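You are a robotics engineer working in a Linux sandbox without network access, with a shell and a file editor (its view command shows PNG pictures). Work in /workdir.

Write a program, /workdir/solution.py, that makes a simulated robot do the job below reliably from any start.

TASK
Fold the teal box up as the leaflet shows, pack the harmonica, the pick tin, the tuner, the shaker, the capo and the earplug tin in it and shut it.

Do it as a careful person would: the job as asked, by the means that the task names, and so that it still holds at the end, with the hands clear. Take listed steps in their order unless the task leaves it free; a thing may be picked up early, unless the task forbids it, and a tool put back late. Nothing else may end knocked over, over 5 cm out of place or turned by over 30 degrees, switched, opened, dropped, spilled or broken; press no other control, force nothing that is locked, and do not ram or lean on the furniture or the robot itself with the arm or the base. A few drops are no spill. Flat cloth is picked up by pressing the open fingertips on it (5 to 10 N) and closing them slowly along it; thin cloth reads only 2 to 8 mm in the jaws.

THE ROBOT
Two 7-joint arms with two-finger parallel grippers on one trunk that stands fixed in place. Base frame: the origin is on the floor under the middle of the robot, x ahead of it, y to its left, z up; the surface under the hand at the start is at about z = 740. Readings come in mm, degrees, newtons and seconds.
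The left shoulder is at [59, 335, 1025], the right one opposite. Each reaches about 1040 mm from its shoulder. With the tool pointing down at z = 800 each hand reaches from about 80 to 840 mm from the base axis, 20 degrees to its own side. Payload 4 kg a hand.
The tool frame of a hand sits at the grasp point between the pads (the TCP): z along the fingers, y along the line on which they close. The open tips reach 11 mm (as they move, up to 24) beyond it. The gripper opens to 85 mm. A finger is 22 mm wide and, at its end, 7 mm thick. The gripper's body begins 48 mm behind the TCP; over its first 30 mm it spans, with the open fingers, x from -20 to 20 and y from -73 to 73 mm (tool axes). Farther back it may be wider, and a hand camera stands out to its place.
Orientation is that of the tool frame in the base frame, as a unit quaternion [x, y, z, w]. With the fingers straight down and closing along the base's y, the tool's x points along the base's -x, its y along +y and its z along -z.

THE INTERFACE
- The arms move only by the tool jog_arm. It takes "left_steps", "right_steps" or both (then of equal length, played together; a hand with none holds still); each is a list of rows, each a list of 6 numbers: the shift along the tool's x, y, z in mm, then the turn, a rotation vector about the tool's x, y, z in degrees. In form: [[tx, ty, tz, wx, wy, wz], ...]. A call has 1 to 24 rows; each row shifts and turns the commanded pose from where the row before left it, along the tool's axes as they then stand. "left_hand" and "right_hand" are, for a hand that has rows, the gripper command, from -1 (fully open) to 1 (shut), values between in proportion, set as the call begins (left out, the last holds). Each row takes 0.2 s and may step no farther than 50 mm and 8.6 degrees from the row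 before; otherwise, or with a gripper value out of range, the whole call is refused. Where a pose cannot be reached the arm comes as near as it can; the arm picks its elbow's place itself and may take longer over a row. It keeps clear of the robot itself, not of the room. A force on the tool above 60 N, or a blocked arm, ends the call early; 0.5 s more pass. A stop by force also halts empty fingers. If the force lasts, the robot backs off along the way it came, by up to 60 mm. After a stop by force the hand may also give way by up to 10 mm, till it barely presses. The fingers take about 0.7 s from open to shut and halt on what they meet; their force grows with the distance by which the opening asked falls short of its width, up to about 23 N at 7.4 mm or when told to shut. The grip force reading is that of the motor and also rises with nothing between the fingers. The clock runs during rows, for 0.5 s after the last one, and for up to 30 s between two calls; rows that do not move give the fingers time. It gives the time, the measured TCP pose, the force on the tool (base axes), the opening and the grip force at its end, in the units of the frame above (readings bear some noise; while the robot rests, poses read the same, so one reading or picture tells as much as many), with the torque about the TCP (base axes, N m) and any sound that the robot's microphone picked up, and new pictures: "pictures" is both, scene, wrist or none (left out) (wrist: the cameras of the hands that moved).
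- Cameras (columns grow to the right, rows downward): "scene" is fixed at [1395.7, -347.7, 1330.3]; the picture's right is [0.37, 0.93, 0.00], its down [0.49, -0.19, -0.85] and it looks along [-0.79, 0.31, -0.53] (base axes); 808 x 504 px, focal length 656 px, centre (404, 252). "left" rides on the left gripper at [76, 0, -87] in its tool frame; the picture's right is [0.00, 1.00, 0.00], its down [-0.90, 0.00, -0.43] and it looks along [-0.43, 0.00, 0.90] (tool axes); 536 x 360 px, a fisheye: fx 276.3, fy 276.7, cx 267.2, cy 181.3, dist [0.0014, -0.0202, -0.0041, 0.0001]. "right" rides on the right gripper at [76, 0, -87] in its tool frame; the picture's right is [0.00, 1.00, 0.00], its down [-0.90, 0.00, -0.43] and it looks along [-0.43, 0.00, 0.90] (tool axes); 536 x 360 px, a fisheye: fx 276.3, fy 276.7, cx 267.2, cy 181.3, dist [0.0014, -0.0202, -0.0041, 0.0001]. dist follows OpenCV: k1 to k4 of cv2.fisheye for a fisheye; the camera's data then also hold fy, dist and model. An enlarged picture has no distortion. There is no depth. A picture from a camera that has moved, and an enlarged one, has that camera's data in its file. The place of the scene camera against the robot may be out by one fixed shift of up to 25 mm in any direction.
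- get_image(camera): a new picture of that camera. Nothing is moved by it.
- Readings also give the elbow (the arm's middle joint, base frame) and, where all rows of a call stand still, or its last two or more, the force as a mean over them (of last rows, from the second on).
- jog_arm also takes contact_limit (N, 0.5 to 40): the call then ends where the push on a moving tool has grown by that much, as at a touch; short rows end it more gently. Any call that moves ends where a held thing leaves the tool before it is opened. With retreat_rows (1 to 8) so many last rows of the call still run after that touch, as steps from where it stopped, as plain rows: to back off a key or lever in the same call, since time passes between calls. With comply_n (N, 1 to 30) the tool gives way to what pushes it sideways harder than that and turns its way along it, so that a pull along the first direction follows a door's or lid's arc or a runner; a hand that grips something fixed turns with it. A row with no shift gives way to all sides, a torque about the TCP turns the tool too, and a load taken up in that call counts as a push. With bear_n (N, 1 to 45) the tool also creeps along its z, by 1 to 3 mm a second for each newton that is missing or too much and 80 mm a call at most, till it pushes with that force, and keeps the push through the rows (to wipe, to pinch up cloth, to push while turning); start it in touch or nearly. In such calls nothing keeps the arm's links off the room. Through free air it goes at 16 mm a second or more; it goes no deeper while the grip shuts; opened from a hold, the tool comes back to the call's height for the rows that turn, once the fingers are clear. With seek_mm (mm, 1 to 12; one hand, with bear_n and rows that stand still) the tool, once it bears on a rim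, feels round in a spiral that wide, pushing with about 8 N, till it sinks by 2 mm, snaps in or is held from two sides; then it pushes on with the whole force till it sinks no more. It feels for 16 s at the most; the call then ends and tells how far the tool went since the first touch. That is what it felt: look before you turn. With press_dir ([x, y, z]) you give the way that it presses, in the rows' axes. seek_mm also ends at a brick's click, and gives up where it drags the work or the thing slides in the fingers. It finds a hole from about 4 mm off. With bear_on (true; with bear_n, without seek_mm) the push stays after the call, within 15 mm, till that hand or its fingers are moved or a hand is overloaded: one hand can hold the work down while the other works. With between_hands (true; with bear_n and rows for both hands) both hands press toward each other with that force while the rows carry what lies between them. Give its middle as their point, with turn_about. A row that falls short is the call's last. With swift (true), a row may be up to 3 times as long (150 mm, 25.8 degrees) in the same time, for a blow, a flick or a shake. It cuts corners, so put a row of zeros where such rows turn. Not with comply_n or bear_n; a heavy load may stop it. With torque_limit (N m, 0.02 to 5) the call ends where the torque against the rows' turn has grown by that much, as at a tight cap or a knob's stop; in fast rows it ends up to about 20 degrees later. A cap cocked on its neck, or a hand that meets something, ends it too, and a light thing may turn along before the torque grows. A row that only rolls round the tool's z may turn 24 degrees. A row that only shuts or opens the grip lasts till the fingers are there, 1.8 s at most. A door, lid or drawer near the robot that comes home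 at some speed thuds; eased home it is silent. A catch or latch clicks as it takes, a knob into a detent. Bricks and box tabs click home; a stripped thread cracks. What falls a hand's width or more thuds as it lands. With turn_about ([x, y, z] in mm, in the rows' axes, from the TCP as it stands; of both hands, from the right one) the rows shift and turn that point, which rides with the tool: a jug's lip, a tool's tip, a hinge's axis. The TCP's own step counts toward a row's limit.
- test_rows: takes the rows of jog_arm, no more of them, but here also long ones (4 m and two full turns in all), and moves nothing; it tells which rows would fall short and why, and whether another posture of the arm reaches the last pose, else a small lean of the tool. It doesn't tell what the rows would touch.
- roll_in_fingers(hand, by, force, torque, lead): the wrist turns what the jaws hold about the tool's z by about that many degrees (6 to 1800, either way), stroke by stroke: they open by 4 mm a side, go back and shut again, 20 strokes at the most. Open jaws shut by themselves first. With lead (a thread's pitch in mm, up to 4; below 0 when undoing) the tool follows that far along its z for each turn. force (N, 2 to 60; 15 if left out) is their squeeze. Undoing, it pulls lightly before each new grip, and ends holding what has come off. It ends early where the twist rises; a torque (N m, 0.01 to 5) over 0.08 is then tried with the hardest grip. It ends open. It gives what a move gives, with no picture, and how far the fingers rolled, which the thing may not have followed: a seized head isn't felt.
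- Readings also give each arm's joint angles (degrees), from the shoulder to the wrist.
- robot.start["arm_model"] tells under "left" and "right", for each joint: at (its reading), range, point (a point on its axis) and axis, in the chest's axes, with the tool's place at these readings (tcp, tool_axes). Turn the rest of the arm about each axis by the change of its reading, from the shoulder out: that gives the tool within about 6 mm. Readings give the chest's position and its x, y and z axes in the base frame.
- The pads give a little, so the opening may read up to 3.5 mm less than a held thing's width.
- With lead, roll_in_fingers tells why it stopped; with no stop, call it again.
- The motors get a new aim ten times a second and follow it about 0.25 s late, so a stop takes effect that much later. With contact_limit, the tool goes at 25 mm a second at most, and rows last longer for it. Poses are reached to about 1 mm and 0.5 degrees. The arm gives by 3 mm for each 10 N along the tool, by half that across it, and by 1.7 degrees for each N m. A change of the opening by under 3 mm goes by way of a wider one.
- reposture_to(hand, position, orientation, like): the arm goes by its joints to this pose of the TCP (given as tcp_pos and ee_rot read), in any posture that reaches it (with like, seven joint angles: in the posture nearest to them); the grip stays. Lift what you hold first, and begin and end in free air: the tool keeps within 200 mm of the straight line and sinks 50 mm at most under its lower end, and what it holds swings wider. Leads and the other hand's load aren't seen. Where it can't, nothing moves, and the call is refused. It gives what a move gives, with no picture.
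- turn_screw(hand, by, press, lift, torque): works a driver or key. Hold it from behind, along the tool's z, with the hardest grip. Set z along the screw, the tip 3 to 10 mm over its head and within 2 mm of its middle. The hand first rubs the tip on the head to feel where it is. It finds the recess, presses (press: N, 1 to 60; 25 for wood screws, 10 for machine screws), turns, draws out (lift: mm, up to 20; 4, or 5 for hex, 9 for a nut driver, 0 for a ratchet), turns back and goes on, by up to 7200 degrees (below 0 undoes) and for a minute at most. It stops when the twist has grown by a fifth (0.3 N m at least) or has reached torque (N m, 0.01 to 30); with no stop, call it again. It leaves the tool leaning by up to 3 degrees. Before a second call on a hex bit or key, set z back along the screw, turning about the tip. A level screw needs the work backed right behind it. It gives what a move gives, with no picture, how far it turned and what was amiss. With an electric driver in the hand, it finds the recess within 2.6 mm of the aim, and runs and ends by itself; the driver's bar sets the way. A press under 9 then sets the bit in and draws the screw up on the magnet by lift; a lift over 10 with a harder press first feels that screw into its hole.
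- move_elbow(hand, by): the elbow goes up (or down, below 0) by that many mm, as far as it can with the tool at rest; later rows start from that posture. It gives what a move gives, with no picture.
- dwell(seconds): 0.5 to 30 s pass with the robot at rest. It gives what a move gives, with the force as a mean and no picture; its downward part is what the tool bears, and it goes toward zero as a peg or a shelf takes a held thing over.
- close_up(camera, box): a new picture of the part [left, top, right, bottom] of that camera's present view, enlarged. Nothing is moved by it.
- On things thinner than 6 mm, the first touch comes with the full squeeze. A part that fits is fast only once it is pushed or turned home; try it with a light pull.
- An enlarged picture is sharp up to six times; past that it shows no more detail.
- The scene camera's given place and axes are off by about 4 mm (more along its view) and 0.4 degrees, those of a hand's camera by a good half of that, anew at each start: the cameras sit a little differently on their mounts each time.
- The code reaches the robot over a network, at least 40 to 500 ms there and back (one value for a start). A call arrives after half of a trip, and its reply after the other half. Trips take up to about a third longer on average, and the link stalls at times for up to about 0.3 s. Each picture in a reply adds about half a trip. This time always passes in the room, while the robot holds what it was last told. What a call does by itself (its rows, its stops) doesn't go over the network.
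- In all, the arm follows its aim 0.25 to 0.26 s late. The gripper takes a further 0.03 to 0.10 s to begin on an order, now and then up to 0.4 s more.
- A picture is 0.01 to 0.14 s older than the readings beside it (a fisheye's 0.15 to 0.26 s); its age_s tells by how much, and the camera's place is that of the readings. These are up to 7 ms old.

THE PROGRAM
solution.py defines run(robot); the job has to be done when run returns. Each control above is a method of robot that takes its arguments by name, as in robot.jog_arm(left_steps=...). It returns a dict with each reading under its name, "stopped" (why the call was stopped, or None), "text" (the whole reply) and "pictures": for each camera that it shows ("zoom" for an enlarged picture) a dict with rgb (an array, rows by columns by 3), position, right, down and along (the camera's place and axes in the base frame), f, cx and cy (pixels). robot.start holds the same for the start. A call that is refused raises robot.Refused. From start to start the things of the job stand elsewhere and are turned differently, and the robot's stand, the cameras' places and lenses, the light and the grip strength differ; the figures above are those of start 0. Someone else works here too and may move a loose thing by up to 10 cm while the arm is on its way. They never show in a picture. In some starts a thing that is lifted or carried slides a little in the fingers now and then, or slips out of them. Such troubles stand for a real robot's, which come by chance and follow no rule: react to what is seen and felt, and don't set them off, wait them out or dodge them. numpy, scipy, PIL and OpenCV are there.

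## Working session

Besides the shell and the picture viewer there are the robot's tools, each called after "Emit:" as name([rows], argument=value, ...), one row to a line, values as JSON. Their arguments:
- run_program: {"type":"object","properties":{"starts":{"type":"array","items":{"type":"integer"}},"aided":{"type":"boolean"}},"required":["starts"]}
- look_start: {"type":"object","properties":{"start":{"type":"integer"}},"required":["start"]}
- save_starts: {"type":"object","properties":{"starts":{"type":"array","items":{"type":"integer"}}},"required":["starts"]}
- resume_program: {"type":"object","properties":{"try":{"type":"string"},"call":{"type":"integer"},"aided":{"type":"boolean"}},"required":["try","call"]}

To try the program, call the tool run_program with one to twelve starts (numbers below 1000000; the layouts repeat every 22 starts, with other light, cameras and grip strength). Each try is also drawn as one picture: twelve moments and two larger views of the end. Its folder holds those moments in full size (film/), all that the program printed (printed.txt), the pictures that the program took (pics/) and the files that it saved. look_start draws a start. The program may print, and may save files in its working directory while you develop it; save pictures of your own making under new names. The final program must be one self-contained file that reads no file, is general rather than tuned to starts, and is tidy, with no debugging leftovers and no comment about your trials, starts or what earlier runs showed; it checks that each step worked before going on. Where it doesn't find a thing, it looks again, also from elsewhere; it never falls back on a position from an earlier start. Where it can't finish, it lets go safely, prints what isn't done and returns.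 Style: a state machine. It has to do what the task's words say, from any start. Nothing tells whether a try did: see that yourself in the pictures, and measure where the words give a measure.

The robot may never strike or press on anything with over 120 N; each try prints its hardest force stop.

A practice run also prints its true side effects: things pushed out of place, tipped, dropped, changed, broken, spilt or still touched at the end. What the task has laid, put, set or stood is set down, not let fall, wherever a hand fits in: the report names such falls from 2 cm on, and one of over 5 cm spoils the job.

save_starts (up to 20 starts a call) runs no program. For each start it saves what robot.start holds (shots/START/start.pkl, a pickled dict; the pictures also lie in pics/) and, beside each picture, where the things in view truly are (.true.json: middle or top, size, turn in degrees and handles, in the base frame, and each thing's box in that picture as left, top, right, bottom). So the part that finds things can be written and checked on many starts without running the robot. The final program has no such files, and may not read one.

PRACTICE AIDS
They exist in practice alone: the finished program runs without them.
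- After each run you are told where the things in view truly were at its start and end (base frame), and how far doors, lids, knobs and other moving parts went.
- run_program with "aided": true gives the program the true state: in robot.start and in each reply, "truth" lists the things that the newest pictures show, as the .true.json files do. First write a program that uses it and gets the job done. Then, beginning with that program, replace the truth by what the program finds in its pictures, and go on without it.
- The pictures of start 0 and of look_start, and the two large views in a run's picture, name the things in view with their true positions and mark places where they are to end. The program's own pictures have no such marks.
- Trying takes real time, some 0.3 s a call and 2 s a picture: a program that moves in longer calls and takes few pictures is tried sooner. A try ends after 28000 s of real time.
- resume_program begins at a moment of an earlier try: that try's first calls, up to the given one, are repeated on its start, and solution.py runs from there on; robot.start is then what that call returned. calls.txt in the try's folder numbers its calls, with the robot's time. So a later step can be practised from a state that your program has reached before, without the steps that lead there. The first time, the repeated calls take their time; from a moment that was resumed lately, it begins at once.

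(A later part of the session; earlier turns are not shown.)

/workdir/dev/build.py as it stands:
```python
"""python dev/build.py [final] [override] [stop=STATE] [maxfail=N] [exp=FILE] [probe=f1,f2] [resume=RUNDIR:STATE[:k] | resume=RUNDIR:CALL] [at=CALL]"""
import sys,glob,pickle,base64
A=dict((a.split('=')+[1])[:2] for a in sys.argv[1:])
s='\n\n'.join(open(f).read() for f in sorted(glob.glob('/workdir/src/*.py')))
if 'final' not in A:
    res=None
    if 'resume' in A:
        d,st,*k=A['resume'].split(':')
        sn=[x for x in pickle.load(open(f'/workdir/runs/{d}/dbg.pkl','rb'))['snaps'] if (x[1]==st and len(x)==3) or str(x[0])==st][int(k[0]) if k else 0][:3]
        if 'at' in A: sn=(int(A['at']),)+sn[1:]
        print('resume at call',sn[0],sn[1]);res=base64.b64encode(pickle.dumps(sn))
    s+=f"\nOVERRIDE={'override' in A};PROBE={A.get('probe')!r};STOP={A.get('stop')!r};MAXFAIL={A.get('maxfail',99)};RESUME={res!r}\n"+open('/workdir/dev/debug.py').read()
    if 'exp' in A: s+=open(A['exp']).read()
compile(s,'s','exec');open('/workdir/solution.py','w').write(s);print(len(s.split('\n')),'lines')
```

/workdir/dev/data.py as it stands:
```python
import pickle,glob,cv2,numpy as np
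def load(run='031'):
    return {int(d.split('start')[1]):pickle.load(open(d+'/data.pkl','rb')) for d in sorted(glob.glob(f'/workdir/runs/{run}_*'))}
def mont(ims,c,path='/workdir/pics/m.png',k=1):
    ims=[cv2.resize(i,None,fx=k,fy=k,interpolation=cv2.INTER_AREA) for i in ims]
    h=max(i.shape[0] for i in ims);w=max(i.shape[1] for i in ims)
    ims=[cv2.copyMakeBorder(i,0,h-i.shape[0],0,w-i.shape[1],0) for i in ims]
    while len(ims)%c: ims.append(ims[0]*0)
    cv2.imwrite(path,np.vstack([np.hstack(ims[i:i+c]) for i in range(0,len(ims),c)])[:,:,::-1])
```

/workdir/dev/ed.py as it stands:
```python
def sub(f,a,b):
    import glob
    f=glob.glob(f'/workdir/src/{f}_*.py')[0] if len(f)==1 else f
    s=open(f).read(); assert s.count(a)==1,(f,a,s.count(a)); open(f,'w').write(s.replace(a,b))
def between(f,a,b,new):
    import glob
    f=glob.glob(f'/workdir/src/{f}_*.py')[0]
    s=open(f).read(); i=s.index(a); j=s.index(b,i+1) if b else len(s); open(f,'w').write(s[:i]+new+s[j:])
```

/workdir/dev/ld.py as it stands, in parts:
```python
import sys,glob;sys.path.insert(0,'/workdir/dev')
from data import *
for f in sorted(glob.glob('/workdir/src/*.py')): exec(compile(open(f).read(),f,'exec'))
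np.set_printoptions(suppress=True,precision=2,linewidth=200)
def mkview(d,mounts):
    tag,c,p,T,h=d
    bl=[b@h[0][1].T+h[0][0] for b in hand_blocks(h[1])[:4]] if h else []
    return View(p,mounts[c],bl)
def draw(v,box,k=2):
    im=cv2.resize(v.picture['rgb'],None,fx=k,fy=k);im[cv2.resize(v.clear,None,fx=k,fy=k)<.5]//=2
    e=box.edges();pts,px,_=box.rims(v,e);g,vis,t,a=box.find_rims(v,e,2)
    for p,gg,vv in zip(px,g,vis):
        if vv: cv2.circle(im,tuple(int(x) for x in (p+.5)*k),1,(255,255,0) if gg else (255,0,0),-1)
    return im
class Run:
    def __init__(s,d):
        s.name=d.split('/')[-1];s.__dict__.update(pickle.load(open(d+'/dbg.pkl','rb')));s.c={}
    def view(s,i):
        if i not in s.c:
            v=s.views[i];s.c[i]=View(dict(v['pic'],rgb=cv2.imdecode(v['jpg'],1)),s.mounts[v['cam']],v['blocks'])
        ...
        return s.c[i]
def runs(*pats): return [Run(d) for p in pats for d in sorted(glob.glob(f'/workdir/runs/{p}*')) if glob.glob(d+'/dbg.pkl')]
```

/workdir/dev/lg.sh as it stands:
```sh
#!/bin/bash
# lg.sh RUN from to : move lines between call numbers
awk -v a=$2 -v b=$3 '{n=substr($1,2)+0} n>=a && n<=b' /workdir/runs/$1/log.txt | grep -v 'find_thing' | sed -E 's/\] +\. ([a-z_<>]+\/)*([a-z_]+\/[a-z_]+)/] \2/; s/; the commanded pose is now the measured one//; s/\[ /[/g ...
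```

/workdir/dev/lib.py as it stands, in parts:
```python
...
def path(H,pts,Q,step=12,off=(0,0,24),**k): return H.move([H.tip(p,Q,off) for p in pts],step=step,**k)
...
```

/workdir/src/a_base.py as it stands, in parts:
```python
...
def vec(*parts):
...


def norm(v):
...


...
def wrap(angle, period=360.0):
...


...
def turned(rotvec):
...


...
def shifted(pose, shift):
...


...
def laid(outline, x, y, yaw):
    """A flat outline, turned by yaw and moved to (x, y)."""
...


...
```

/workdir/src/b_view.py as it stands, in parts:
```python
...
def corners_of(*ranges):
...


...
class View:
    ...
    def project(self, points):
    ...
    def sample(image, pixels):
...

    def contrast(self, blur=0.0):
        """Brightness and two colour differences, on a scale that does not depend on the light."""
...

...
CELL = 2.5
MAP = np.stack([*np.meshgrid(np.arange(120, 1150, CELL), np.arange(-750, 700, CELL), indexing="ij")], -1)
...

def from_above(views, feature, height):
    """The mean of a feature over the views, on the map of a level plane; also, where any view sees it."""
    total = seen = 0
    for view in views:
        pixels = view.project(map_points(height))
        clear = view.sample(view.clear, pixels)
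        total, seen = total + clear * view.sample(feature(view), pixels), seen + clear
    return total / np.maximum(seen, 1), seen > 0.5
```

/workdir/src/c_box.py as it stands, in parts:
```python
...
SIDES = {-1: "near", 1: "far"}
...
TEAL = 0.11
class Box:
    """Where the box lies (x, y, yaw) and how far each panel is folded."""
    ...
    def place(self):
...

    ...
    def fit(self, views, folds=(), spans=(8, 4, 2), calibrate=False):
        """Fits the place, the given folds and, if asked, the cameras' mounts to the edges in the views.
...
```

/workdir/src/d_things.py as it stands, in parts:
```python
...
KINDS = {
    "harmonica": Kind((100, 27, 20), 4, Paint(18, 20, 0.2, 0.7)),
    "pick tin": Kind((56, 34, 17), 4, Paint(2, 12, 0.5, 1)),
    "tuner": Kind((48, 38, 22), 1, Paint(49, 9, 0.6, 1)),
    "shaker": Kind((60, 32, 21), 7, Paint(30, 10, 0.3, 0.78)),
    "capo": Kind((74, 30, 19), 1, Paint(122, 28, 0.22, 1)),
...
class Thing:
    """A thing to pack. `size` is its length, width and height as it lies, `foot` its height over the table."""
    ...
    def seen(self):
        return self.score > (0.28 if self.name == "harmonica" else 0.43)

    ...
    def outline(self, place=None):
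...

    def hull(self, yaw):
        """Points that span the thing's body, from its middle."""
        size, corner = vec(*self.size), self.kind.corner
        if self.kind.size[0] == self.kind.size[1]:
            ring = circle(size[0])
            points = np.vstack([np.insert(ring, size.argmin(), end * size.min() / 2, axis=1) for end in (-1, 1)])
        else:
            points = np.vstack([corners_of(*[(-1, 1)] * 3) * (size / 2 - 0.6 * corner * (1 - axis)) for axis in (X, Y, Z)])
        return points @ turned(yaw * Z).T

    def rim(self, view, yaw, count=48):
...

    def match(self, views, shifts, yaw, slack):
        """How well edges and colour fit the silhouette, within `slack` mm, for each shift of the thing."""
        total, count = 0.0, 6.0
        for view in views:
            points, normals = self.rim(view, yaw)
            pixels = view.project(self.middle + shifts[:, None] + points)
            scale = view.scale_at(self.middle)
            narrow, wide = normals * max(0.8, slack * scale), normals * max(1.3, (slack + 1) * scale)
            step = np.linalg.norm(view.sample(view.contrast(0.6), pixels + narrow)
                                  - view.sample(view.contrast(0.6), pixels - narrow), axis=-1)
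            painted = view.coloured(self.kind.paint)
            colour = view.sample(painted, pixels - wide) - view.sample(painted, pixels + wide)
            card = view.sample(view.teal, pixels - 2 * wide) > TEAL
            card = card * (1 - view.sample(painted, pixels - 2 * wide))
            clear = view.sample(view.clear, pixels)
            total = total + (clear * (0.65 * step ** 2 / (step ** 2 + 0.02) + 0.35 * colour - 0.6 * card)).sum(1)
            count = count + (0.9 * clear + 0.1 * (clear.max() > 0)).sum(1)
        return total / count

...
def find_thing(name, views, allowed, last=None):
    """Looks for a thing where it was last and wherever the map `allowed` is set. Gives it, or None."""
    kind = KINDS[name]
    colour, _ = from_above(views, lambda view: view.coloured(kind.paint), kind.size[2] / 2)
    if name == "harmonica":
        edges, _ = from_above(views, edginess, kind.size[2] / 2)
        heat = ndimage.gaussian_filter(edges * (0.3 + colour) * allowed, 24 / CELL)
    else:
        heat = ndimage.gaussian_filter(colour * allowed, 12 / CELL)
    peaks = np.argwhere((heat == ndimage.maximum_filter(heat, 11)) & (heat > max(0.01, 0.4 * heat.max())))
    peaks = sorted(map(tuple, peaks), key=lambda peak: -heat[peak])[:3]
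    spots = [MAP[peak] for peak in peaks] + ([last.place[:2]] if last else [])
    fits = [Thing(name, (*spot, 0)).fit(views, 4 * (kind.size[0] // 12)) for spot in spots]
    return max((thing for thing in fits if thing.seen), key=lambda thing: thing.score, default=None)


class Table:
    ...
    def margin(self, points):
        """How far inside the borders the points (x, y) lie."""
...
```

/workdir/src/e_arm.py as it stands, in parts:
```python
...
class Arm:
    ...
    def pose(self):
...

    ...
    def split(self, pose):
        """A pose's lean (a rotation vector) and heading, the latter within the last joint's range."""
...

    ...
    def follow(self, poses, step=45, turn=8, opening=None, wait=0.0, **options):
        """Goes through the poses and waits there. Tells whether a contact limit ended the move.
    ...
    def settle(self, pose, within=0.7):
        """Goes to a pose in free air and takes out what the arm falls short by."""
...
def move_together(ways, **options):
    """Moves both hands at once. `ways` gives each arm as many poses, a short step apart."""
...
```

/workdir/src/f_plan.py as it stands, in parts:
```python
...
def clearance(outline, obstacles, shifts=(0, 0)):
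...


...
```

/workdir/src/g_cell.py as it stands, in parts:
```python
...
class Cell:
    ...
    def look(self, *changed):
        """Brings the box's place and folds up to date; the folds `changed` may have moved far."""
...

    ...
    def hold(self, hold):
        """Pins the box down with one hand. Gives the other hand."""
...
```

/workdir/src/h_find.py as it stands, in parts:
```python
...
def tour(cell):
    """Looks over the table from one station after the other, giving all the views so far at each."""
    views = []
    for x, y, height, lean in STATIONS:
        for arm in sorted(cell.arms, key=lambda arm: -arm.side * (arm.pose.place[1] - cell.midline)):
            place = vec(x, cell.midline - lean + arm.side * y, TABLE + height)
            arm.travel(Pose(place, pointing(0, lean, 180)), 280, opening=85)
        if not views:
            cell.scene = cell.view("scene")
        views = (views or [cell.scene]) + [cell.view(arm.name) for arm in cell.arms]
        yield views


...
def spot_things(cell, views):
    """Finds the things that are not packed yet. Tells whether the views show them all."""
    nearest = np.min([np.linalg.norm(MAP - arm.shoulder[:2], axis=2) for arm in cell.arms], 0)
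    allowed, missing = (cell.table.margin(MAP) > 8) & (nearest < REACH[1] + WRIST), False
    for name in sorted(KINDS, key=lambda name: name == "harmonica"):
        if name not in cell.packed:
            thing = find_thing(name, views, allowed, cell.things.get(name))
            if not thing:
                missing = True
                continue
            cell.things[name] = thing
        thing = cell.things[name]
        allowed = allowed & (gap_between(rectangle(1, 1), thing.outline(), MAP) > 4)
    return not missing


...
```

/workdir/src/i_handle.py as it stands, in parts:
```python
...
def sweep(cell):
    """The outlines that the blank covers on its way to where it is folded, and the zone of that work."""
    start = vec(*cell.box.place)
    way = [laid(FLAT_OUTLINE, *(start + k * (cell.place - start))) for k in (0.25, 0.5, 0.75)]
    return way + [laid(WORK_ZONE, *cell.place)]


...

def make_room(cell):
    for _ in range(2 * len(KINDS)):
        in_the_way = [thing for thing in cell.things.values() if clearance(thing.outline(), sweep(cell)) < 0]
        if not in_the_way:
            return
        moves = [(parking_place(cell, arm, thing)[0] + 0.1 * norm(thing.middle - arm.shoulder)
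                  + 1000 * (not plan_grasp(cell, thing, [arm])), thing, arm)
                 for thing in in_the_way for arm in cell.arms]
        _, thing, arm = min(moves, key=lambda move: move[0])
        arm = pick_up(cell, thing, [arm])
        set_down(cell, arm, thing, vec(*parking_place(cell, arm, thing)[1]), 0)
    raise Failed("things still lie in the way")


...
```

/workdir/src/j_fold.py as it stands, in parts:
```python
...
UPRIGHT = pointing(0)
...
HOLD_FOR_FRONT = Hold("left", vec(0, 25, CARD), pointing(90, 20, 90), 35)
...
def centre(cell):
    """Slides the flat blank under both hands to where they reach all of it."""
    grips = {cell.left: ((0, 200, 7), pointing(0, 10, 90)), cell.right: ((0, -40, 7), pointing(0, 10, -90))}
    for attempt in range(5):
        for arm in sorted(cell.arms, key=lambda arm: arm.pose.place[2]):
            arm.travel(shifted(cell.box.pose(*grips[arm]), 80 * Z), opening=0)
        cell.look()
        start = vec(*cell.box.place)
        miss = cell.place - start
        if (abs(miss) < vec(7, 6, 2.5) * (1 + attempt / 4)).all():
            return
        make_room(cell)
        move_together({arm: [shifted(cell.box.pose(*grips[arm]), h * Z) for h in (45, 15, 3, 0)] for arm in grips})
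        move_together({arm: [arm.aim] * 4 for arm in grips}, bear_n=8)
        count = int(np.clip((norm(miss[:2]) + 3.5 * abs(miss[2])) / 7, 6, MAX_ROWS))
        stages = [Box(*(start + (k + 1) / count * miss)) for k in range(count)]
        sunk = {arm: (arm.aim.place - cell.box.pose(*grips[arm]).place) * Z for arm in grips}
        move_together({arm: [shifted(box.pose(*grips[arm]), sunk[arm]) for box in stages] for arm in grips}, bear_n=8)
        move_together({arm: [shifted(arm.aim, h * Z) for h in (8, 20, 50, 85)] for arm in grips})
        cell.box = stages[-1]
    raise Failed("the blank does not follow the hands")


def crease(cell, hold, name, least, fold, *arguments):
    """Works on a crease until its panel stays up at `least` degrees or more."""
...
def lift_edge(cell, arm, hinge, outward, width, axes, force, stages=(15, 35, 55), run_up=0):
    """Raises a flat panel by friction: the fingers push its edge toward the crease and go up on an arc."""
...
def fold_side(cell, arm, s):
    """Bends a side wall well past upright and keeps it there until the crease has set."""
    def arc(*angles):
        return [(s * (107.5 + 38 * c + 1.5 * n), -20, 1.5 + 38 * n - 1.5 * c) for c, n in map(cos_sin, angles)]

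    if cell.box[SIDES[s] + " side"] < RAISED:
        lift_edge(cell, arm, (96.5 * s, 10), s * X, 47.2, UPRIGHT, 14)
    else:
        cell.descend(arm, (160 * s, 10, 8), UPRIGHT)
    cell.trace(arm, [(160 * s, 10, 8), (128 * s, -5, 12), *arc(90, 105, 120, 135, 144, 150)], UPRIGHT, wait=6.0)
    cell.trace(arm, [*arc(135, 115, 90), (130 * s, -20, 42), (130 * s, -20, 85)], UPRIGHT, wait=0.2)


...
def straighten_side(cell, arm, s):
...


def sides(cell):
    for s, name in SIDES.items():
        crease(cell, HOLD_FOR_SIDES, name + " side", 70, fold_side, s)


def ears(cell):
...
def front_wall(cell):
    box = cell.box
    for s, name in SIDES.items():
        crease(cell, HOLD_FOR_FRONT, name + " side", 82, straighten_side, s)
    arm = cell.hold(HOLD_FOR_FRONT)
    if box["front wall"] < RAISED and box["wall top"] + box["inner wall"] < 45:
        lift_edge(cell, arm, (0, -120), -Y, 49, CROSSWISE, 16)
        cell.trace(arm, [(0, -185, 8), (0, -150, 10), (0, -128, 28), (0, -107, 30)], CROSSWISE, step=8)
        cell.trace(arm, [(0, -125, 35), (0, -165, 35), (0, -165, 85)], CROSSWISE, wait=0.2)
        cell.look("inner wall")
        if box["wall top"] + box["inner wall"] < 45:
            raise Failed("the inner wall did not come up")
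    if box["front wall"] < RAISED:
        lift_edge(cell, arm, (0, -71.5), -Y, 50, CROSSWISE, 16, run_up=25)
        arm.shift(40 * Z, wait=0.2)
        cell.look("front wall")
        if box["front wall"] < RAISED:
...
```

```bash
cd /workdir && dev/lg.sh 035_start49 42 76 e| cut -c1-250; dev/lg.sh 035_start60 108 114 e; dev/lg.sh 035_start44 105 212 | grep "LOOK\|fold_side/trace\|straighten_side/trace" | cut -c1-170
```

```text
[42 88s]  fit make_room/set_down/recheck v14 capo [726.  -164.5   75. ] 0.80 err [0.  -0.5] 0 z [740.0, 759.0] tilt 0
[42 88s] STATE centre [530. -80.   0.]
[43 94s] centre/travel R tip [0.2 -39.1 88.3] F [0.6 0.9 0.4] g 0 e [217 -197 1391] 
[44 99s] centre/travel L tip [2.7 200.7 86.5] F [1.4 -0.8 0.5] g 0 e [391 179 1229] 
[47 99s] LOOK centre/look/track v15 [] True q 0.00 0.0s x=482 y=-39 yaw=-53
[48 102s] centre/move_together L tip [2.6 200.3 5.8] F [0.6 0.3 0. ] g 0 e [405 163 1197] R tip [-1.5 -40.7 6.6] F [0.6 0.6 0.9] g 0 e [271 -171 1350] 
[49 103s] centre/move_together L tip [2.9 199.9 2.9] F [-1.1 -0.2 7.9] g 0 e [406 165 1201] R tip [-1.7 -40. 2.7] F [-0. -3.5 8.1] g 0 e [271 -166 1348] 
[50 108s] centre/move_together L tip [-96.6 136.3 3.1] F [1.9 2.7 6.2] g 0 e [321 156 1307] R tip [92.5 -8.4 2.9] F [-3.3 -2. 8.5] g 0 e [364 -292 1309] 
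[51 110s] centre/move_together L tip [-100.4 132.9 82.1] F [-0.2 -0.1 -0.4] g 0 e [282 169 1346] R tip [93.3 -9.8 84.4] F [-1. -0.1 -0.2] g 0 e [321 -301 1352] 
[52 112s] centre/travel L tip [2. 198.5 86.5] F [-0.7 -1. -0.1] g 0 e [280 170 1344] 
[53 113s] centre/travel R tip [1. -39.7 87. ] F [-0.9 -0.3 0.6] g 0 e [323 -301 1353] 
[56 113s] LOOK centre/look/track v18 [] True q 0.00 0.0s x=524(495) y=-79(-67) yaw=-1(-27)
[57 118s] rest/travel R tip [-1. -352.1 322.8] F [0.7 0. -1.3] g 0 e [-26 -305 1437] 
[58 121s] pick_up/travel L tip [-89.3 -194.1 66.1] F [-0.7 -0. 0.8] g 58 e [116 -5 1269] 
[59 121s]  fit centre/make_room/pick_up/recheck v21 pick tin [324.5 -203.     4.5] 0.82 err [0.5 1. ] 0 z [740.0, 757.0] tilt 0
[60 123s] make_room/pick_up L tip [-93.6 -197.9 26.5] F [0.3 -0.6 0.5] g 58 e [121 -17 1259] 
[61 123s]  fit centre/make_room/pick_up/recheck v22 pick tin [324.  -204.     3.4] 0.84 err [0. 0.] -1 z [740.0, 757.0] tilt 0
[62 125s] make_room/pick_up L tip [-89.7 -199.6 6.1] F [-0.5 -0.8 0.7] g 58 e [128 -22 1243] 
[63 126s] pick_up/grip L tip [-88.8 -199.8 6.3] F [0.6 1. 0.5] g 34 e [131 -21 1243] 
[64 127s] pick_up/shift L tip [-88.3 -200.3 18. ] F [-0.2 0.6 0.4] g 34 e [124 -22 1247] 
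[65 129s] set_down/travel L tip [-121.7 -200.4 35.1] F [0.1 -0.6 -0.5] g 34 e [104 -5 1276] 
[66 129s]  fit centre/make_room/set_down v23 pick tin [293.7 -189.3   -1.4] 0.71 err [-1.3  0.7] -1 z [769.0, 786.0] tilt 0
[67 131s] make_room/set_down L tip [-120.9 -199.2 6.9] F [-0.1 0.2 -0.1] g 34 e [108 -15 1264] 
[68 132s] make_room/set_down L tip [-120.4 -199.9 6.5] F [-1.3 0.5 4.4] g 34 e [108 -17 1262] 
[69 134s] set_down/grip L tip [-120.4 -199.8 6.6] F [0.7 -0.4 0.5] g 40 e [108 -17 1262] 
[70 136s] make_room/set_down L tip [-119.7 -200.5 75.1] F [0.3 0. 0.5] g 40 e [103 6 1293] 
[71 137s] set_down/shift L tip [-118.7 -200.5 100.4] F [-0.1 0. -0.2] g 70 e [101 16 1304] 
[72 137s]  fit centre/make_room/set_down/recheck v24 pick tin [296.  -189.5    1.1] 0.81 err [0.  0.5] 1 z [740.0, 757.0] tilt 0
[73 137s] FAILED centre row 1 steps farther than a row can; nothing moved
[74 140s] let_go/shift L tip [-120.3 -201.1 140.7] F [-0.5 0.1 -1.1] g 70 e [95 26 1314] 
[75 142s] let_go/shift L tip [-119.2 -199.5 269.9] F [0.2 0.2 -0.1] g 70 e [103 55 1343] 
[75 142s] STATE clear again [530. -80.   0.]
[76 145s] tour/travel R tip [34. -192.4 370.2] F [0.9 -1.2 -1.5] g 85 e [58 -333 1447] !! stopped in row 8 (right hand): the arm was blocked (hand on the other arm)
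[76 145s] FAILED clear again the right hand stopped in row 8 (right hand): the arm was blocked (hand on the other arm)
[76 145s] STATE clear again [530. -80.   0.]
[76 145s] END stopped
[108 166s] hold/settle L tip [-0.4 44.8 9.6] F [0.9 -0.2 0.2] g 0 e [368 185 1272] 
[109 168s] hold/press L tip [-1.9 46. 2.8] F [-3.2 1.4 32.3] g 0 e [374 193 1273] 
[112 168s] LOOK sides/crease/hold/look/track v37 [] True q 0.00 0.0s x=535 y=-146
[113 171s] approach/travel R tip [-163.6 9.9 28.5] F [-0.2 0.7 0.2] g 0 e [254 -216 1381] 
[114 172s] descend/trace R tip [-164.1 9.8 20. ] F [-1. -0.3 -0.3] g 0 e [260 -212 1376] 
[114 172s] FAILED sides something lies where the fingers have to go
[115 188s] fold_side/trace R tip [-76.7 -20.9 24.2] F [-4. -0.3 7.1] g 0 
[116 193s] fold_side/trace R tip [-76.6 -20.9 24.1] F [-2.9 -0.3 7.3] g 0 
[117 196s] fold_side/trace R tip [-129.7 -20.7 86.3] F [-0.4 -0.2 0.3] g 0 
[120 196s] LOOK sides/crease/look/track v35 ['ns'] True q 0.00 0.0s ns=0(82) x=541 y=-73
[132 221s] fold_side/trace R tip [78. -20. 28.1] F [1.7 -0.6 5.1] g 0 
[133 226s] fold_side/trace R tip [77.9 -20. 28. ] F [2.1 1.3 4.2] g 0 
[134 229s] fold_side/trace R tip [129.5 -19. 86.7] F [-0.7 -1.3 0.1] g 0 
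[137 229s] LOOK sides/crease/look/track v38 ['fs'] True q 0.00 0.0s ns=81(82) fs=0(80) x=538 y=-74
[145 243s] LOOK ears/crease/look/track v41 ['ffe'] True q 0.00 0.0s ns=83 fs=77 ffe=-1(89) x=538 y=-74
[153 258s] LOOK ears/crease/look/track v44 ['nfe'] True q 0.00 0.0s ns=79 nfe=-0(88) fs=76 ffe=90 x=538 y=-74
[163 269s] LOOK ears/crease/hold/look/track v47 [] True q 0.00 0.0s ns=77 nfe=91(88) fs=78(76) ffe=88 x=538 y=-73
[171 285s] LOOK ears/crease/look/track v50 ['fbe'] True q 0.00 0.0s ns=77 nfe=88 fs=75(73) ffe=87 fbe=-1(91) x=538 y=-73
[179 300s] LOOK ears/crease/look/track v53 ['nbe'] True q 0.00 0.0s ns=78 nfe=90(88) nbe=-0(89) fs=74 ffe=89 fbe=90 x=538 y=-73
[188 313s] LOOK front_wall/crease/hold/look/track v56 [] True q 0.00 0.0s ns=78 nfe=89 nbe=89 fs=74 ffe=90 fbe=92 x=538 y=-73
[190 320s] straighten_side/trace R tip [-130.4 -10.2 29.6] F [0.2 0. 0.6] g 0 
[194 322s] LOOK front_wall/crease/look/track v59 ['ns'] True q 0.00 0.0s ns=83 nfe=89 nbe=89 fs=73 ffe=91(89) fbe=92 x=538 y=-74
[196 329s] straighten_side/trace R tip [129.8 -11.2 27.8] F [-0.7 0. -0.4] g 0 
[200 331s] LOOK front_wall/crease/look/track v62 ['fs'] True q 0.00 0.0s ns=82 nfe=89 nbe=89 fs=80 ffe=91(89) fbe=92 x=538 y=-74
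[202 336s] straighten_side/trace R tip [129.7 -9.8 29.4] F [0. -0.7 0.5] g 0 
[206 337s] LOOK front_wall/crease/look/track v65 ['fs'] True q 0.00 0.0s ns=82 nfe=89 nbe=89 fs=80 ffe=91(89) fbe=92 x=538 y=-74
[208 343s] straighten_side/trace R tip [131.1 -9.7 30.1] F [-0.6 -0.1 0.5] g 0 
[212 344s] LOOK front_wall/crease/look/track v68 ['fs'] True q 0.00 0.0s ns=82 nfe=89 nbe=89 fs=80 ffe=91(89) fbe=92 x=538 y=-74
```

```bash
cd /workdir && grep "harmonica" runs/035_start60/log.txt | cut -c1-200; grep -H "LOOK centre" runs/03[25]*/log.txt | sed 's/centre.look.track//; s/True q 0.00//; s/log.txt//'| cut -c6-120;  grep -h "centre/move_together" runs/03[25]*/log.txt | sed -E 's/ e \[[^]]*\]//g' | awk 'NR%4==3' | cut -c1-170
```

```text
[13 26s]  fit survey/spot_things/find_thing v4 harmonica [ 440.5 -103.    66.4] 0.44 err [-3.5 -1. ] -1 z [740.0, 760.0] tilt 0
[13 26s]  fit survey/spot_things/find_thing v4 harmonica [ 967.5 -483.    41.6] 0.39 err [ 523.5 -381. ] -25 z [740.0, 760.0] tilt 0
[13 26s]  fit survey/spot_things/find_thing v4 harmonica [ 850.5 -543.   -48.4] 0.47 err [ 406.5 -441. ] 65 z [740.0, 760.0] tilt 0
[82 132s]  fit <lambda>/look_again/spot_things/find_thing v27 harmonica [ 967.  -480.5   49.5] 0.43 err [ 562.  -385.5] -40 z [740.0, 760.0] tilt 0
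[82 132s]  fit <lambda>/look_again/spot_things/find_thing v27 harmonica [1018.5 -424.    42.8] 0.41 err [ 613.5 -329. ] -46 z [740.0, 760.0] tilt 0
[82 132s]  fit <lambda>/look_again/spot_things/find_thing v27 harmonica [408.  -96.   87.8] 0.49 err [ 3. -1.] -1 z [740.0, 760.0] tilt 0
[82 132s]  fit <lambda>/look_again/spot_things/find_thing v27 harmonica [ 853.5 -540.5  -45. ] 0.52 err [ 448.5 -445.5] 46 z [740.0, 760.0] tilt 0
032_start0/:[74 136s] LOOK  v23 []  0.0s x=623 y=-70 yaw=-5
032_start0/:[83 148s] LOOK  v26 []  0.0s x=550(552) y=-75
032_start0/:[98 172s] LOOK  v32 []  0.0s x=552 y=-75
032_start0/:[107 183s] LOOK  v35 []  0.0s x=534 y=-72
032_start12/:[75 135s] LOOK  v23 []  0.0s x=638 y=42 yaw=-15
032_start12/:[84 148s] LOOK  v26 []  0.0s x=490(532) y=27(24) yaw=-4(-6)
032_start12/:[93 158s] LOOK  v29 []  0.0s x=507 y=17 yaw=-2
032_start16/:[75 135s] LOOK  v23 []  0.0s x=643 y=-226 yaw=-10
032_start16/:[84 149s] LOOK  v26 []  0.0s x=532(556) y=-155 yaw=-2
032_start16/:[99 171s] LOOK  v32 []  0.0s x=555 y=-157 yaw=-2
032_start16/:[108 181s] LOOK  v35 []  0.0s x=535 y=-147
032_start19/:[46 97s] LOOK  v15 []  0.0s x=568 y=-30 yaw=-14
032_start19/:[55 109s] LOOK  v18 []  0.0s x=542 y=-66 yaw=-5
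032_start19/:[64 119s] LOOK  v21 []  0.0s x=535 y=-72 yaw=-2
035_start44/:[77 132s] LOOK  v23 []  0.0s x=623 y=-70 yaw=-5
035_start44/:[86 143s] LOOK  v26 []  0.0s x=541(555) y=-72
035_start44/:[95 153s] LOOK  v29 []  0.0s x=537 y=-74
035_start49/:[47 99s] LOOK  v15 []  0.0s x=482 y=-39 yaw=-53
035_start49/:[56 113s] LOOK  v18 []  0.0s x=524(495) y=-79(-67) yaw=-1(-27)
035_start56/:[78 144s] LOOK  v23 []  0.0s x=637 y=41 yaw=-15
035_start56/:[87 158s] LOOK  v26 []  0.0s x=491(532) y=26(23) yaw=-3
035_start56/:[102 179s] LOOK  v32 []  0.0s x=533 y=23 yaw=-5
035_start56/:[111 190s] LOOK  v35 []  0.0s x=509 y=18 yaw=-3
035_start56/:[120 200s] LOOK  v38 []  0.0s x=503 y=16
035_start60/:[63 108s] LOOK  v19 []  0.0s x=643 y=-226 yaw=-10
035_start60/:[72 121s] LOOK  v22 []  0.0s x=523(561) y=-158
035_start60/:[87 141s] LOOK  v28 []  0.0s x=561 y=-159
035_start60/:[96 150s] LOOK  v31 []  0.0s x=541 y=-149
035_start60/:[105 161s] LOOK  v34 []  0.0s x=535 y=-146
[77 144s]   . centre/move_together L tip [-105.6 186. 3.1] F [3.3 1.1 8.3] g 0 R tip [-84.9 -51.1 2.9] F [2. 0.4 8.7] g 0 
[101 178s]   . centre/move_together L tip [-23.8 198.2 2.7] F [3.5 0.5 9. ] g 0 R tip [-15.9 -39.8 3. ] F [ 3.4 -0.6 9.1] g 0 
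[78 144s]   . centre/move_together L tip [-173.9 132.3 2.9] F [2.3 1.7 7.7] g 0 R tip [-111.3 -96.2 2.8] F [2.9 0. 9.7] g 0 
[87 154s]   . centre/move_together L tip [-48.6 187.2 3. ] F [1.6 1.2 7.8] g 0 R tip [-23. -49.5 3.1] F [3. 0.2 8.9] g 0 
[78 144s]   . centre/move_together L tip [-156.4 254. 3. ] F [ 2.6 -1.3 8.8] g 0 R tip [-115.2 21. 3. ] F [ 3.2 -1.5 6.8] g 0 
[102 176s]   . centre/move_together L tip [-28.3 207.8 3.1] F [ 4.6 -0.1 8.6] g 0 R tip [-21.5 -29.1 2.8] F [ 1.6 -2.9 9.5] g 0 
[49 104s]   . centre/move_together L tip [-68.6 143.8 3.2] F [2.4 1.7 5.7] g 0 R tip [-10.7 -85.4 3. ] F [ 0.1 3.5 10.7] g 0 
[58 114s]   . centre/move_together L tip [-20.7 191. 2.9] F [2.6 2.8 8.4] g 0 R tip [ -2. -45.5 2.8] F [1.7 2. 8.4] g 0 
[80 139s]   . centre/move_together L tip [-105.7 186.2 2.9] F [2.2 2.3 8.8] g 0 R tip [-84.3 -52.2 3.1] F [ 2.3 -0.1 7.7] g 0 
[89 149s]   . centre/move_together L tip [-28.1 195.9 2.9] F [4. 2. 6.8] g 0 R tip [-18.2 -42.1 3. ] F [4. 0.2 9. ] g 0 
[50 108s]   . centre/move_together L tip [-96.6 136.3 3.1] F [1.9 2.7 6.2] g 0 R tip [92.5 -8.4 2.9] F [-3.3 -2. 8.5] g 0 
[81 153s]   . centre/move_together L tip [-174.9 132.2 3.1] F [1.5 0.6 6. ] g 0 R tip [-112.2 -96.3 3.1] F [2.7 0.3 8.8] g 0 
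[105 185s]   . centre/move_together L tip [-43.8 188.9 3. ] F [3.8 0.8 7.6] g 0 R tip [-23.3 -47.3 3. ] F [2.4 0. 9.9] g 0 
[114 196s]   . centre/move_together L tip [-14.9 196.2 3.1] F [3.3 1.5 6.9] g 0 R tip [ -3.8 -40.8 2.9] F [1.6 0.6 8. ] g 0 
[66 116s]   . centre/move_together L tip [-154.1 254.6 2.9] F [ 4. -0.4 8.7] g 0 R tip [-115.5 21.7 3.1] F [ 1.2 -0.9 5.7] g 0 
[90 146s]   . centre/move_together L tip [-29.8 209.6 2.9] F [ 3.5 -0.1 8.3] g 0 R tip [-27.3 -27.1 3.1] F [ 1.2 -1.5 5.4] g 0 
[99 155s]   . centre/move_together L tip [ -6.6 200.5 3. ] F [3. 0.3 7.7] g 0 R tip [ -6.4 -37.1 3.1] F [ 2.4 -1.6 7.2] g 0 
```

```bash
cd /workdir/dev && cat > t4.py <<'EOF'
from ld import *
ims=[]
def crop(v,t,k=2.0):
    g=np.stack(np.meshgrid(np.arange(-70,70,1/k),np.arange(-30,30,1/k)),-1)
    P=np.dstack([laid(g,*t['centre'][:2],t['yaw']),np.full(g.shape[:2],755.)])
    im=v.sample(v.rgb,v.project(P)); return (im*min(3,150/np.median(im))).clip(0,255).astype(np.uint8)
for s,D in load().items():
    m={c:np.zeros(6) for c in ('left','right','scene')};row=[]
    for tags in (('near','far'),('hover harmonica',)):
        c=[(d,[t for t in d[3] if t['name']=='harmonica']) for d in D if d[0] in tags and d[1]!='scene']
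        c=[(d,t[0]) for d,t in c if t]
        c.sort(key=lambda x:norm(vec(*x[0][2]['position'])-x[1]['centre']))
        ims.append(crop(mkview(c[0][0],m),c[0][1]) if c else ims[0]*0)
mont(ims,4)
EOF
python t4.py; cat t2.py
```

```text
from ld import *
import time
D=load();M=pickle.load(open('/workdir/dev/mounts.pkl','rb'));ims=[]
rng=np.random.default_rng(0)
def err(th,T):
    e=th.place-vec(*T[th.name]['centre'][:2],T[th.name]['yaw']);e[2]=0 if th.round else wrap(e[2],180);return f'{th.name[:4]} {norm(e[:2]):.1f} {e[2]:.0f} {th.score:.2f} |'
for s,ds in D.items():
    mounts,pl=M[s];box=Box(*pl)
    V=[mkview(d,mounts) for d in ds if d[0] in('near','far') or d[:2]==('start','scene')]
    tb=Table(V,box)
    m=tb.margin(MAP);T=ds[6][3];al=m>8
    for n in list(KINDS)[1:]: al&=np.linalg.norm(MAP-T[n]['centre'][:2],axis=2)>KINDS[n].size[0]/2+10
    print(s,[(round(bearing(n)),d) for n,d in tb.borders],err(find_thing('harmonica',V,al),T))
    o=''
    for n in KINDS:
        for d in [d for d in ds if d[0]=='hover '+n][-1:]:
            T=d[3];v=mkview(d,mounts);th=Thing(n,vec(*T[n]['centre'][:2],T[n]['yaw'])+rng.uniform(-6,6,3)).fit([v],12,18);o+=err(th,T)
            th.place[:2]+=(35,35);o+=f'{th.fit([v],12,18).score:.2f}| '
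    print('   ',o)Traceback (most recent call last):
  File "/workdir/dev/t4.py", line 10, in <module>
    c=[(d,[t for t in d[3] if t['name']=='harmonica']) for d in D if d[0] in tags and d[1]!='scene']
                              ~^^^^^^^^
TypeError: string indices must be integers, not 'str'
```

View /workdir/pics/m.png

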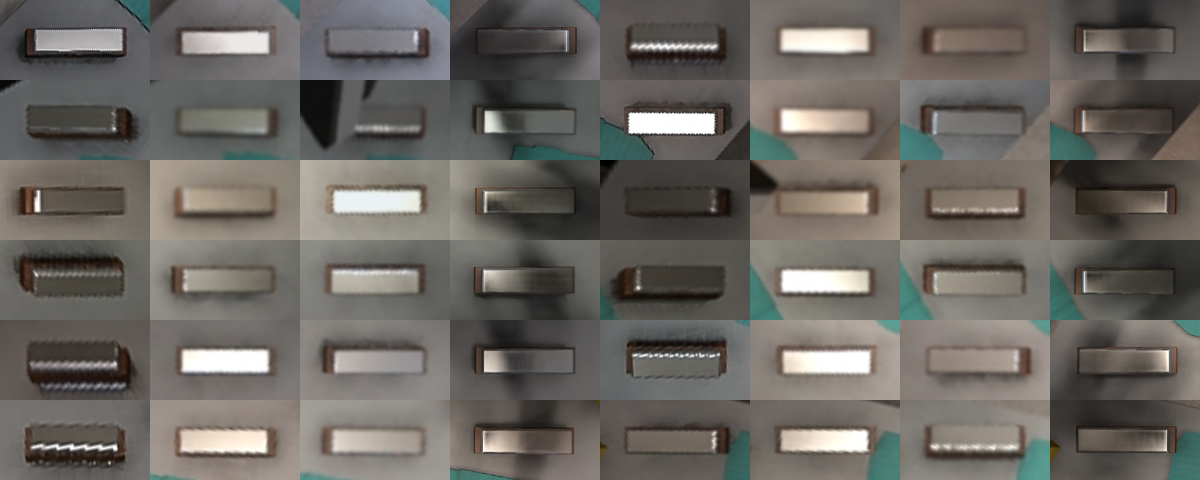

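```bash
cd /workdir/dev && cat > t4.py <<'EOF'
from ld import *
ims=[]
def crop(v,t,k=4.0):
    g=np.stack(np.meshgrid(np.arange(-72,72,1/k),np.arange(-30,30,1/k)),-1)
    P=np.dstack([laid(g,*t['centre'][:2],t['yaw']),np.full(g.shape[:2],t['foot_top_z'][0]+15.)])
    im=v.sample(v.rgb,v.project(P)); c=v.sample(v.contrast(.6),v.project(P)); red=c[...,1]*.5+c[...,2]
    red=c[...,1]
    return [(im*min(3,150/np.median(im))).clip(0,255).astype(np.uint8),np.dstack([(64+red*400).clip(0,255).astype(np.uint8)]*3)]
for r in runs('034','035_start44','035_start56'):
    for f in [f for f in r.fits if f['name']=='harmonica' and 'find_thing' not in f['where']][:4]:
        ims+=crop(r.view(f['views'][-1]),f['truth']);print(r.name,f['where'],f['score'])
mont(ims,4,k=.6)
EOF
python t4.py
```

```text
034_start19 pack/pick_up/recheck/tfit 0.34355941370277576
034_start19 pack/pick_up/recheck/tfit 0.36596037615939336
034_start19 pack/set_down/tfit 0.4249031822012163
035_start44 make_room/pick_up/recheck/tfit 0.4560516595356905
035_start44 make_room/pick_up/recheck/tfit 0.439220225847461
035_start44 make_room/set_down/tfit 0.4137126914170741
035_start44 make_room/set_down/recheck/tfit 0.4036838475760816
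035_start56 make_room/pick_up/recheck/tfit 0.5076486907036822
035_start56 make_room/pick_up/recheck/tfit 0.42623146395290795
035_start56 make_room/set_down/tfit 0.45842813517176173
035_start56 make_room/set_down/recheck/tfit 0.47590779500695257
```

View /workdir/pics/m.png

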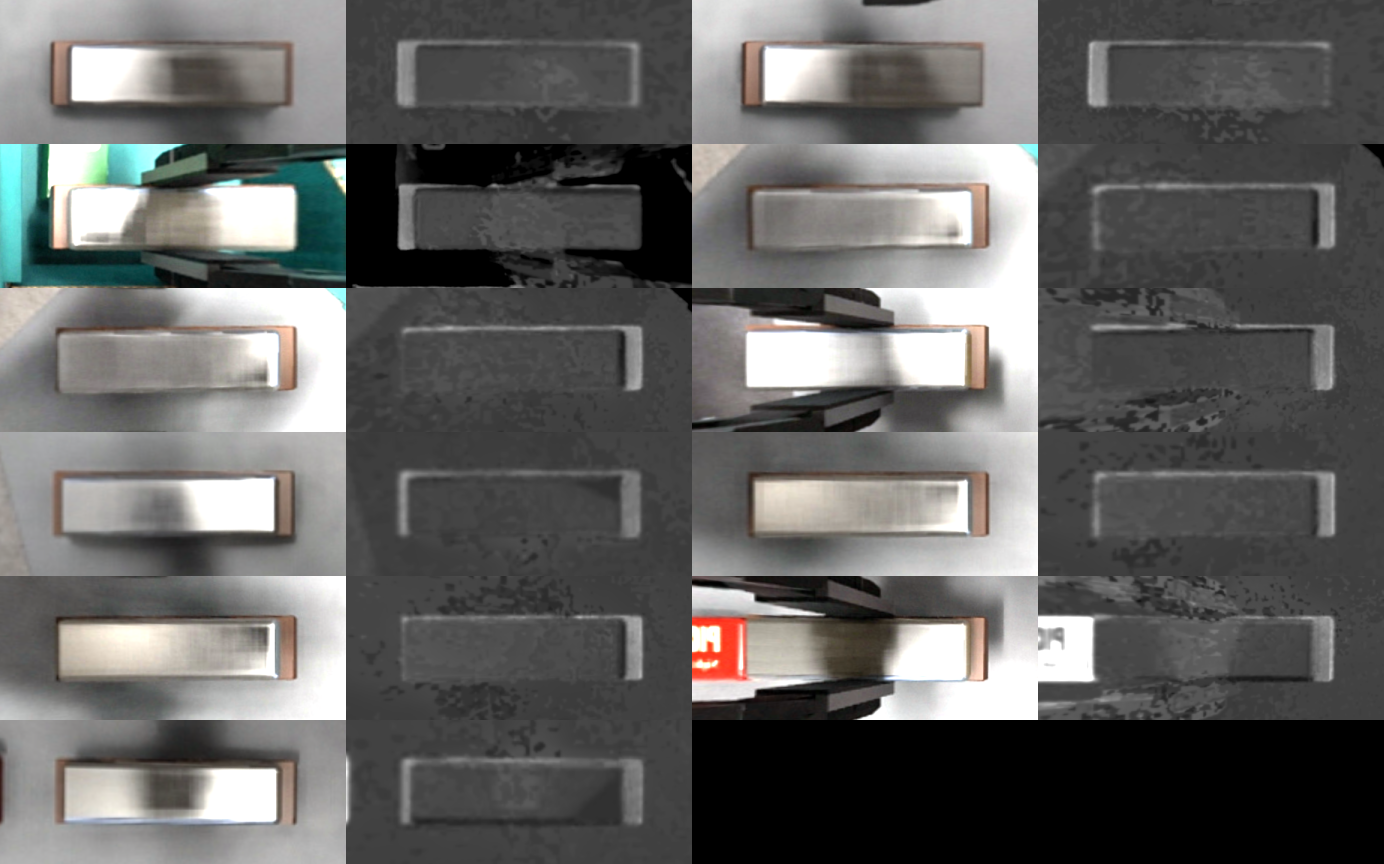

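```bash
cd /workdir && python - <<'EOF'
import sys;sys.path.insert(0,'dev')
from ed import *
sub('d','''        else:
            points = np.vstack([corners_of(*[(-1, 1)] * 3) * (size / 2 - 0.6 * corner * (1 - axis)) for axis in (X, Y, Z)])
''','''        else:
            cuts = [(0, 0, 5), (5, 1, 0)] if self.name == "harmonica" else 0.6 * corner * (1 - np.eye(3))
            points = np.vstack([corners_of(*[(-1, 1)] * 3) * (size / 2 - cut) for cut in cuts])
''')
sub('d','''    def match(self''','''    def comb_shows(self, view, shifts, yaw):
        """How plainly an end of the harmonica's brown comb shows between its metal cover and the ground."""
        probes = np.array([corners_of([end * 38, end * 48, end * 58], (-9, -3, 3, 9), [5]) for end in (-1, 1)])
        pixels = view.project(self.middle + shifts[:, None, None] + probes @ turned(yaw * Z).T)
        cover, comb, ground = np.split(view.sample(view.contrast(0.6), pixels)[..., 1], 3, axis=-1)
        return ((comb - np.maximum(cover, ground).clip(0)) / 0.12).clip(0, 1).mean(-1).max(-1, keepdims=True)

    def match(self''')
sub('d','''            card = view.sample(view.teal, pixels - 2 * wide) > TEAL
''','''            if self.name == "harmonica":
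                colour = self.comb_shows(view, shifts, yaw)
            card = view.sample(view.teal, pixels - 2 * wide) > TEAL
''')
sub('d','''return self.score > (0.28 if self.name == "harmonica" else 0.43)''','return self.score > 0.43')
EOF
cd dev; cat > t5.py <<'EOF'
from ld import *
names=sys.argv[1].split(',')
for r in runs(*sys.argv[2:]):
    o=r.name+': '
    for f in r.fits:
        if f['name'] not in names or not f['truth']: continue
        vs=[r.view(i) for i in f['views']];t=f['truth']
        th=Thing(f['name'],f['before'],f['size'],f['foot']).fit(vs,*f['args'])
        e=norm(th.place[:2]-t['centre'][:2])
        o+=f"{'S' if 'find' in f['where'] else ''}{e:.1f}/{wrap(th.place[2]-t['yaw'],180):.0f}:{th.score:.2f} "
    print(o)
EOF
python t5.py harmonica 032 034 035; python t2.py | cut -c1-150 | sed -E 's/\[.*\]//' | cut -d'|' -f1,2 | paste - -
```

```text
032_start0: S1.1/-0:0.71 0.5/-0:0.66 0.7/-0:0.69 3.1/-2:0.55 1.0/0:0.69 S1.1/1:0.77 S1.1/1:0.77 S0.7/1:0.78 S0.7/1:0.78 
032_start12: S2.5/0:0.66 S467.7/12:0.24 S358.5/-5:0.28 1.1/-1:0.71 0.7/-1:0.64 3.1/-3:0.57 1.6/-1:0.67 S2.5/-1:0.75 S2.5/-1:0.75 S2.0/-1:0.73 S2.0/-1:0.73 
032_start16: S734.8/-44:0.49 S2.5/-1:0.74 S2.5/-1:0.74 0.5/-1:0.68 0.0/0:0.72 1.3/2:0.56 0.0/0:0.61 S0.5/0:0.79 S0.5/0:0.79 
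032_start19: S822.3/-77:0.64 S0.7/1:0.78 0.5/-0:0.66 0.7/-0:0.65 2.9/2:0.59 0.0/0:0.69 S0.7/0:0.75 S0.7/0:0.75 S0.7/0:0.74 S0.7/0:0.74 
034_start19: 0.5/1:0.66 0.5/1:0.63 1.2/2:0.68 
035_start44: S0.5/-0:0.73 0.5/-0:0.66 0.7/-1:0.61 2.9/2:0.62 0.5/0:0.70 S0.5/-0:0.76 S0.5/-0:0.76 
035_start49: S0.5/0:0.70 
035_start56: S2.1/0:0.67 0.5/-1:0.70 0.0/-1:0.65 1.0/-1:0.65 1.1/0:0.69 S1.4/0:0.73 S552.5/-9:0.28 S785.0/79:0.47 S1.4/0:0.73 
035_start60: S1.0/-1:0.74 S671.6/26:0.48 S599.0/66:0.48 S729.8/45:0.57 S708.3/28:0.52 S2.7/-0:0.79 S630.7/48:0.55 
22  harm 1.0 -0 0.76 |	    harm 0.4 0 0.65 |0.21
23  harm 1.0 -0 0.61 |	    harm 0.4 1 0.64 |0.18
27  harm 0.5 1 0.67 |	    harm 1.4 -0 0.57 |0.11
30  harm 2.0 -1 0.65 |	    harm 0.9 1 0.60 |0.15
31  harm 0.7 -1 0.75 |	    harm 1.3 -1 0.65 |0.22
33  harm 1.1 0 0.76 |	    harm 0.7 -0 0.69 |0.36
35  harm 1.4 0 0.77 |	    harm 0.6 0 0.69 |0.16
37  harm 1.4 -0 0.73 |	    harm 0.9 -0 0.65 |0.08
38  harm 2.1 -1 0.71 |	    harm 0.4 1 0.64 |0.16
39  harm 1.6 -0 0.68 |	    harm 1.1 -1 0.68 |0.16
40  harm 2.1 0 0.75 |	    harm 0.6 0 0.70 |0.24
43  harm 2.1 1 0.72 |	    harm 1.1 1 0.73 |0.04
```

```bash
cd /workdir && python - <<'EOF'
import sys;sys.path.insert(0,'dev')
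from ed import *
sub('d','''    return max((thing for thing in fits if thing.seen), key''','''    fits = [thing for thing in fits if thing.seen and on_map(allowed, 0.7 * thing.outline() + 0.3 * thing.place[:2]).all()]
    return max(fits, key''')
sub('b','''def from_above(''','''def on_map(chart, points):
    return ndimage.map_coordinates(chart, ((points - MAP[0, 0]) / CELL).T, order=0)


def from_above(''')
sub('h','key=lambda arm: -arm.side * (arm.pose','key=lambda arm: arm.side * (arm.pose')
sub('h','(cell.table.margin(MAP) > 8) & (nearest','(cell.table.margin(MAP) > -8) & (nearest')
sub('i','(cell.table.margin(MAP) > 8)','(cell.table.margin(MAP) > -8)')
sub('i','for k in (0.25, 0.5, 0.75)]','for k in np.linspace(0.15, 0.9, 7)]')
between('i','def make_room','        moves = [','''def in_the_way(cell):
    return [thing for thing in cell.things.values() if clearance(thing.outline(), sweep(cell)) < 1]


def make_room(cell):
    for _ in range(2 * len(KINDS)):
        if not in_the_way(cell):
            return
''')
sub('i','for thing in in_the_way for arm','for thing in in_the_way(cell) for arm')
sub('j','''    for attempt in range(5):
        for arm in sorted(cell.arms, key=lambda arm: arm.pose.place[2]):''','''    for attempt in range(7):
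        make_room(cell)
        for arm in sorted(cell.arms, key=lambda arm: arm.pose.place[2]):''')
sub('j','''        make_room(cell)
        move_together({arm: [shifted(cell.box''','''        if in_the_way(cell):
            continue
        miss *= min(1.15, 150 / (norm(miss[:2]) + 3.5 * abs(miss[2])))
        move_together({arm: [shifted(cell.box''')
sub('j','''        cell.box = stages[-1]
''','''        cell.box = Box(*(start + 0.75 * miss))      # the fingers slip on the card
''')
sub('j','''        lift_edge(cell, arm, (96.5 * s, 10), s * X, 47.2, UPRIGHT, 14)
''','''        lift_edge(cell, arm, (96.5 * s, 10), s * X, 47.2, UPRIGHT, 14)
        cell.look(SIDES[s] + " side")
''')
sub('j','''*arc(90, 105, 120, 135, 144, 150)], UPRIGHT, wait=6.0)
''','''*arc(90, 105, 120, 135, 145)], UPRIGHT)
    arm.settle(arm.aim)
    arm.follow([], wait=4.6)
''')
sub('j','''    for s, name in SIDES.items():
        crease(cell, HOLD_FOR_FRONT, name + " side", 82, straighten_side, s)
    arm = cell.hold(HOLD_FOR_FRONT)
''','''    arm = cell.hold(HOLD_FOR_FRONT)
    for s, name in SIDES.items():
        if box[name + " side"] < 82:
            straighten_side(cell, arm, s)
''')
EOF
python dev/build.py override maxfail=1
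```

```text
1686 lines
```

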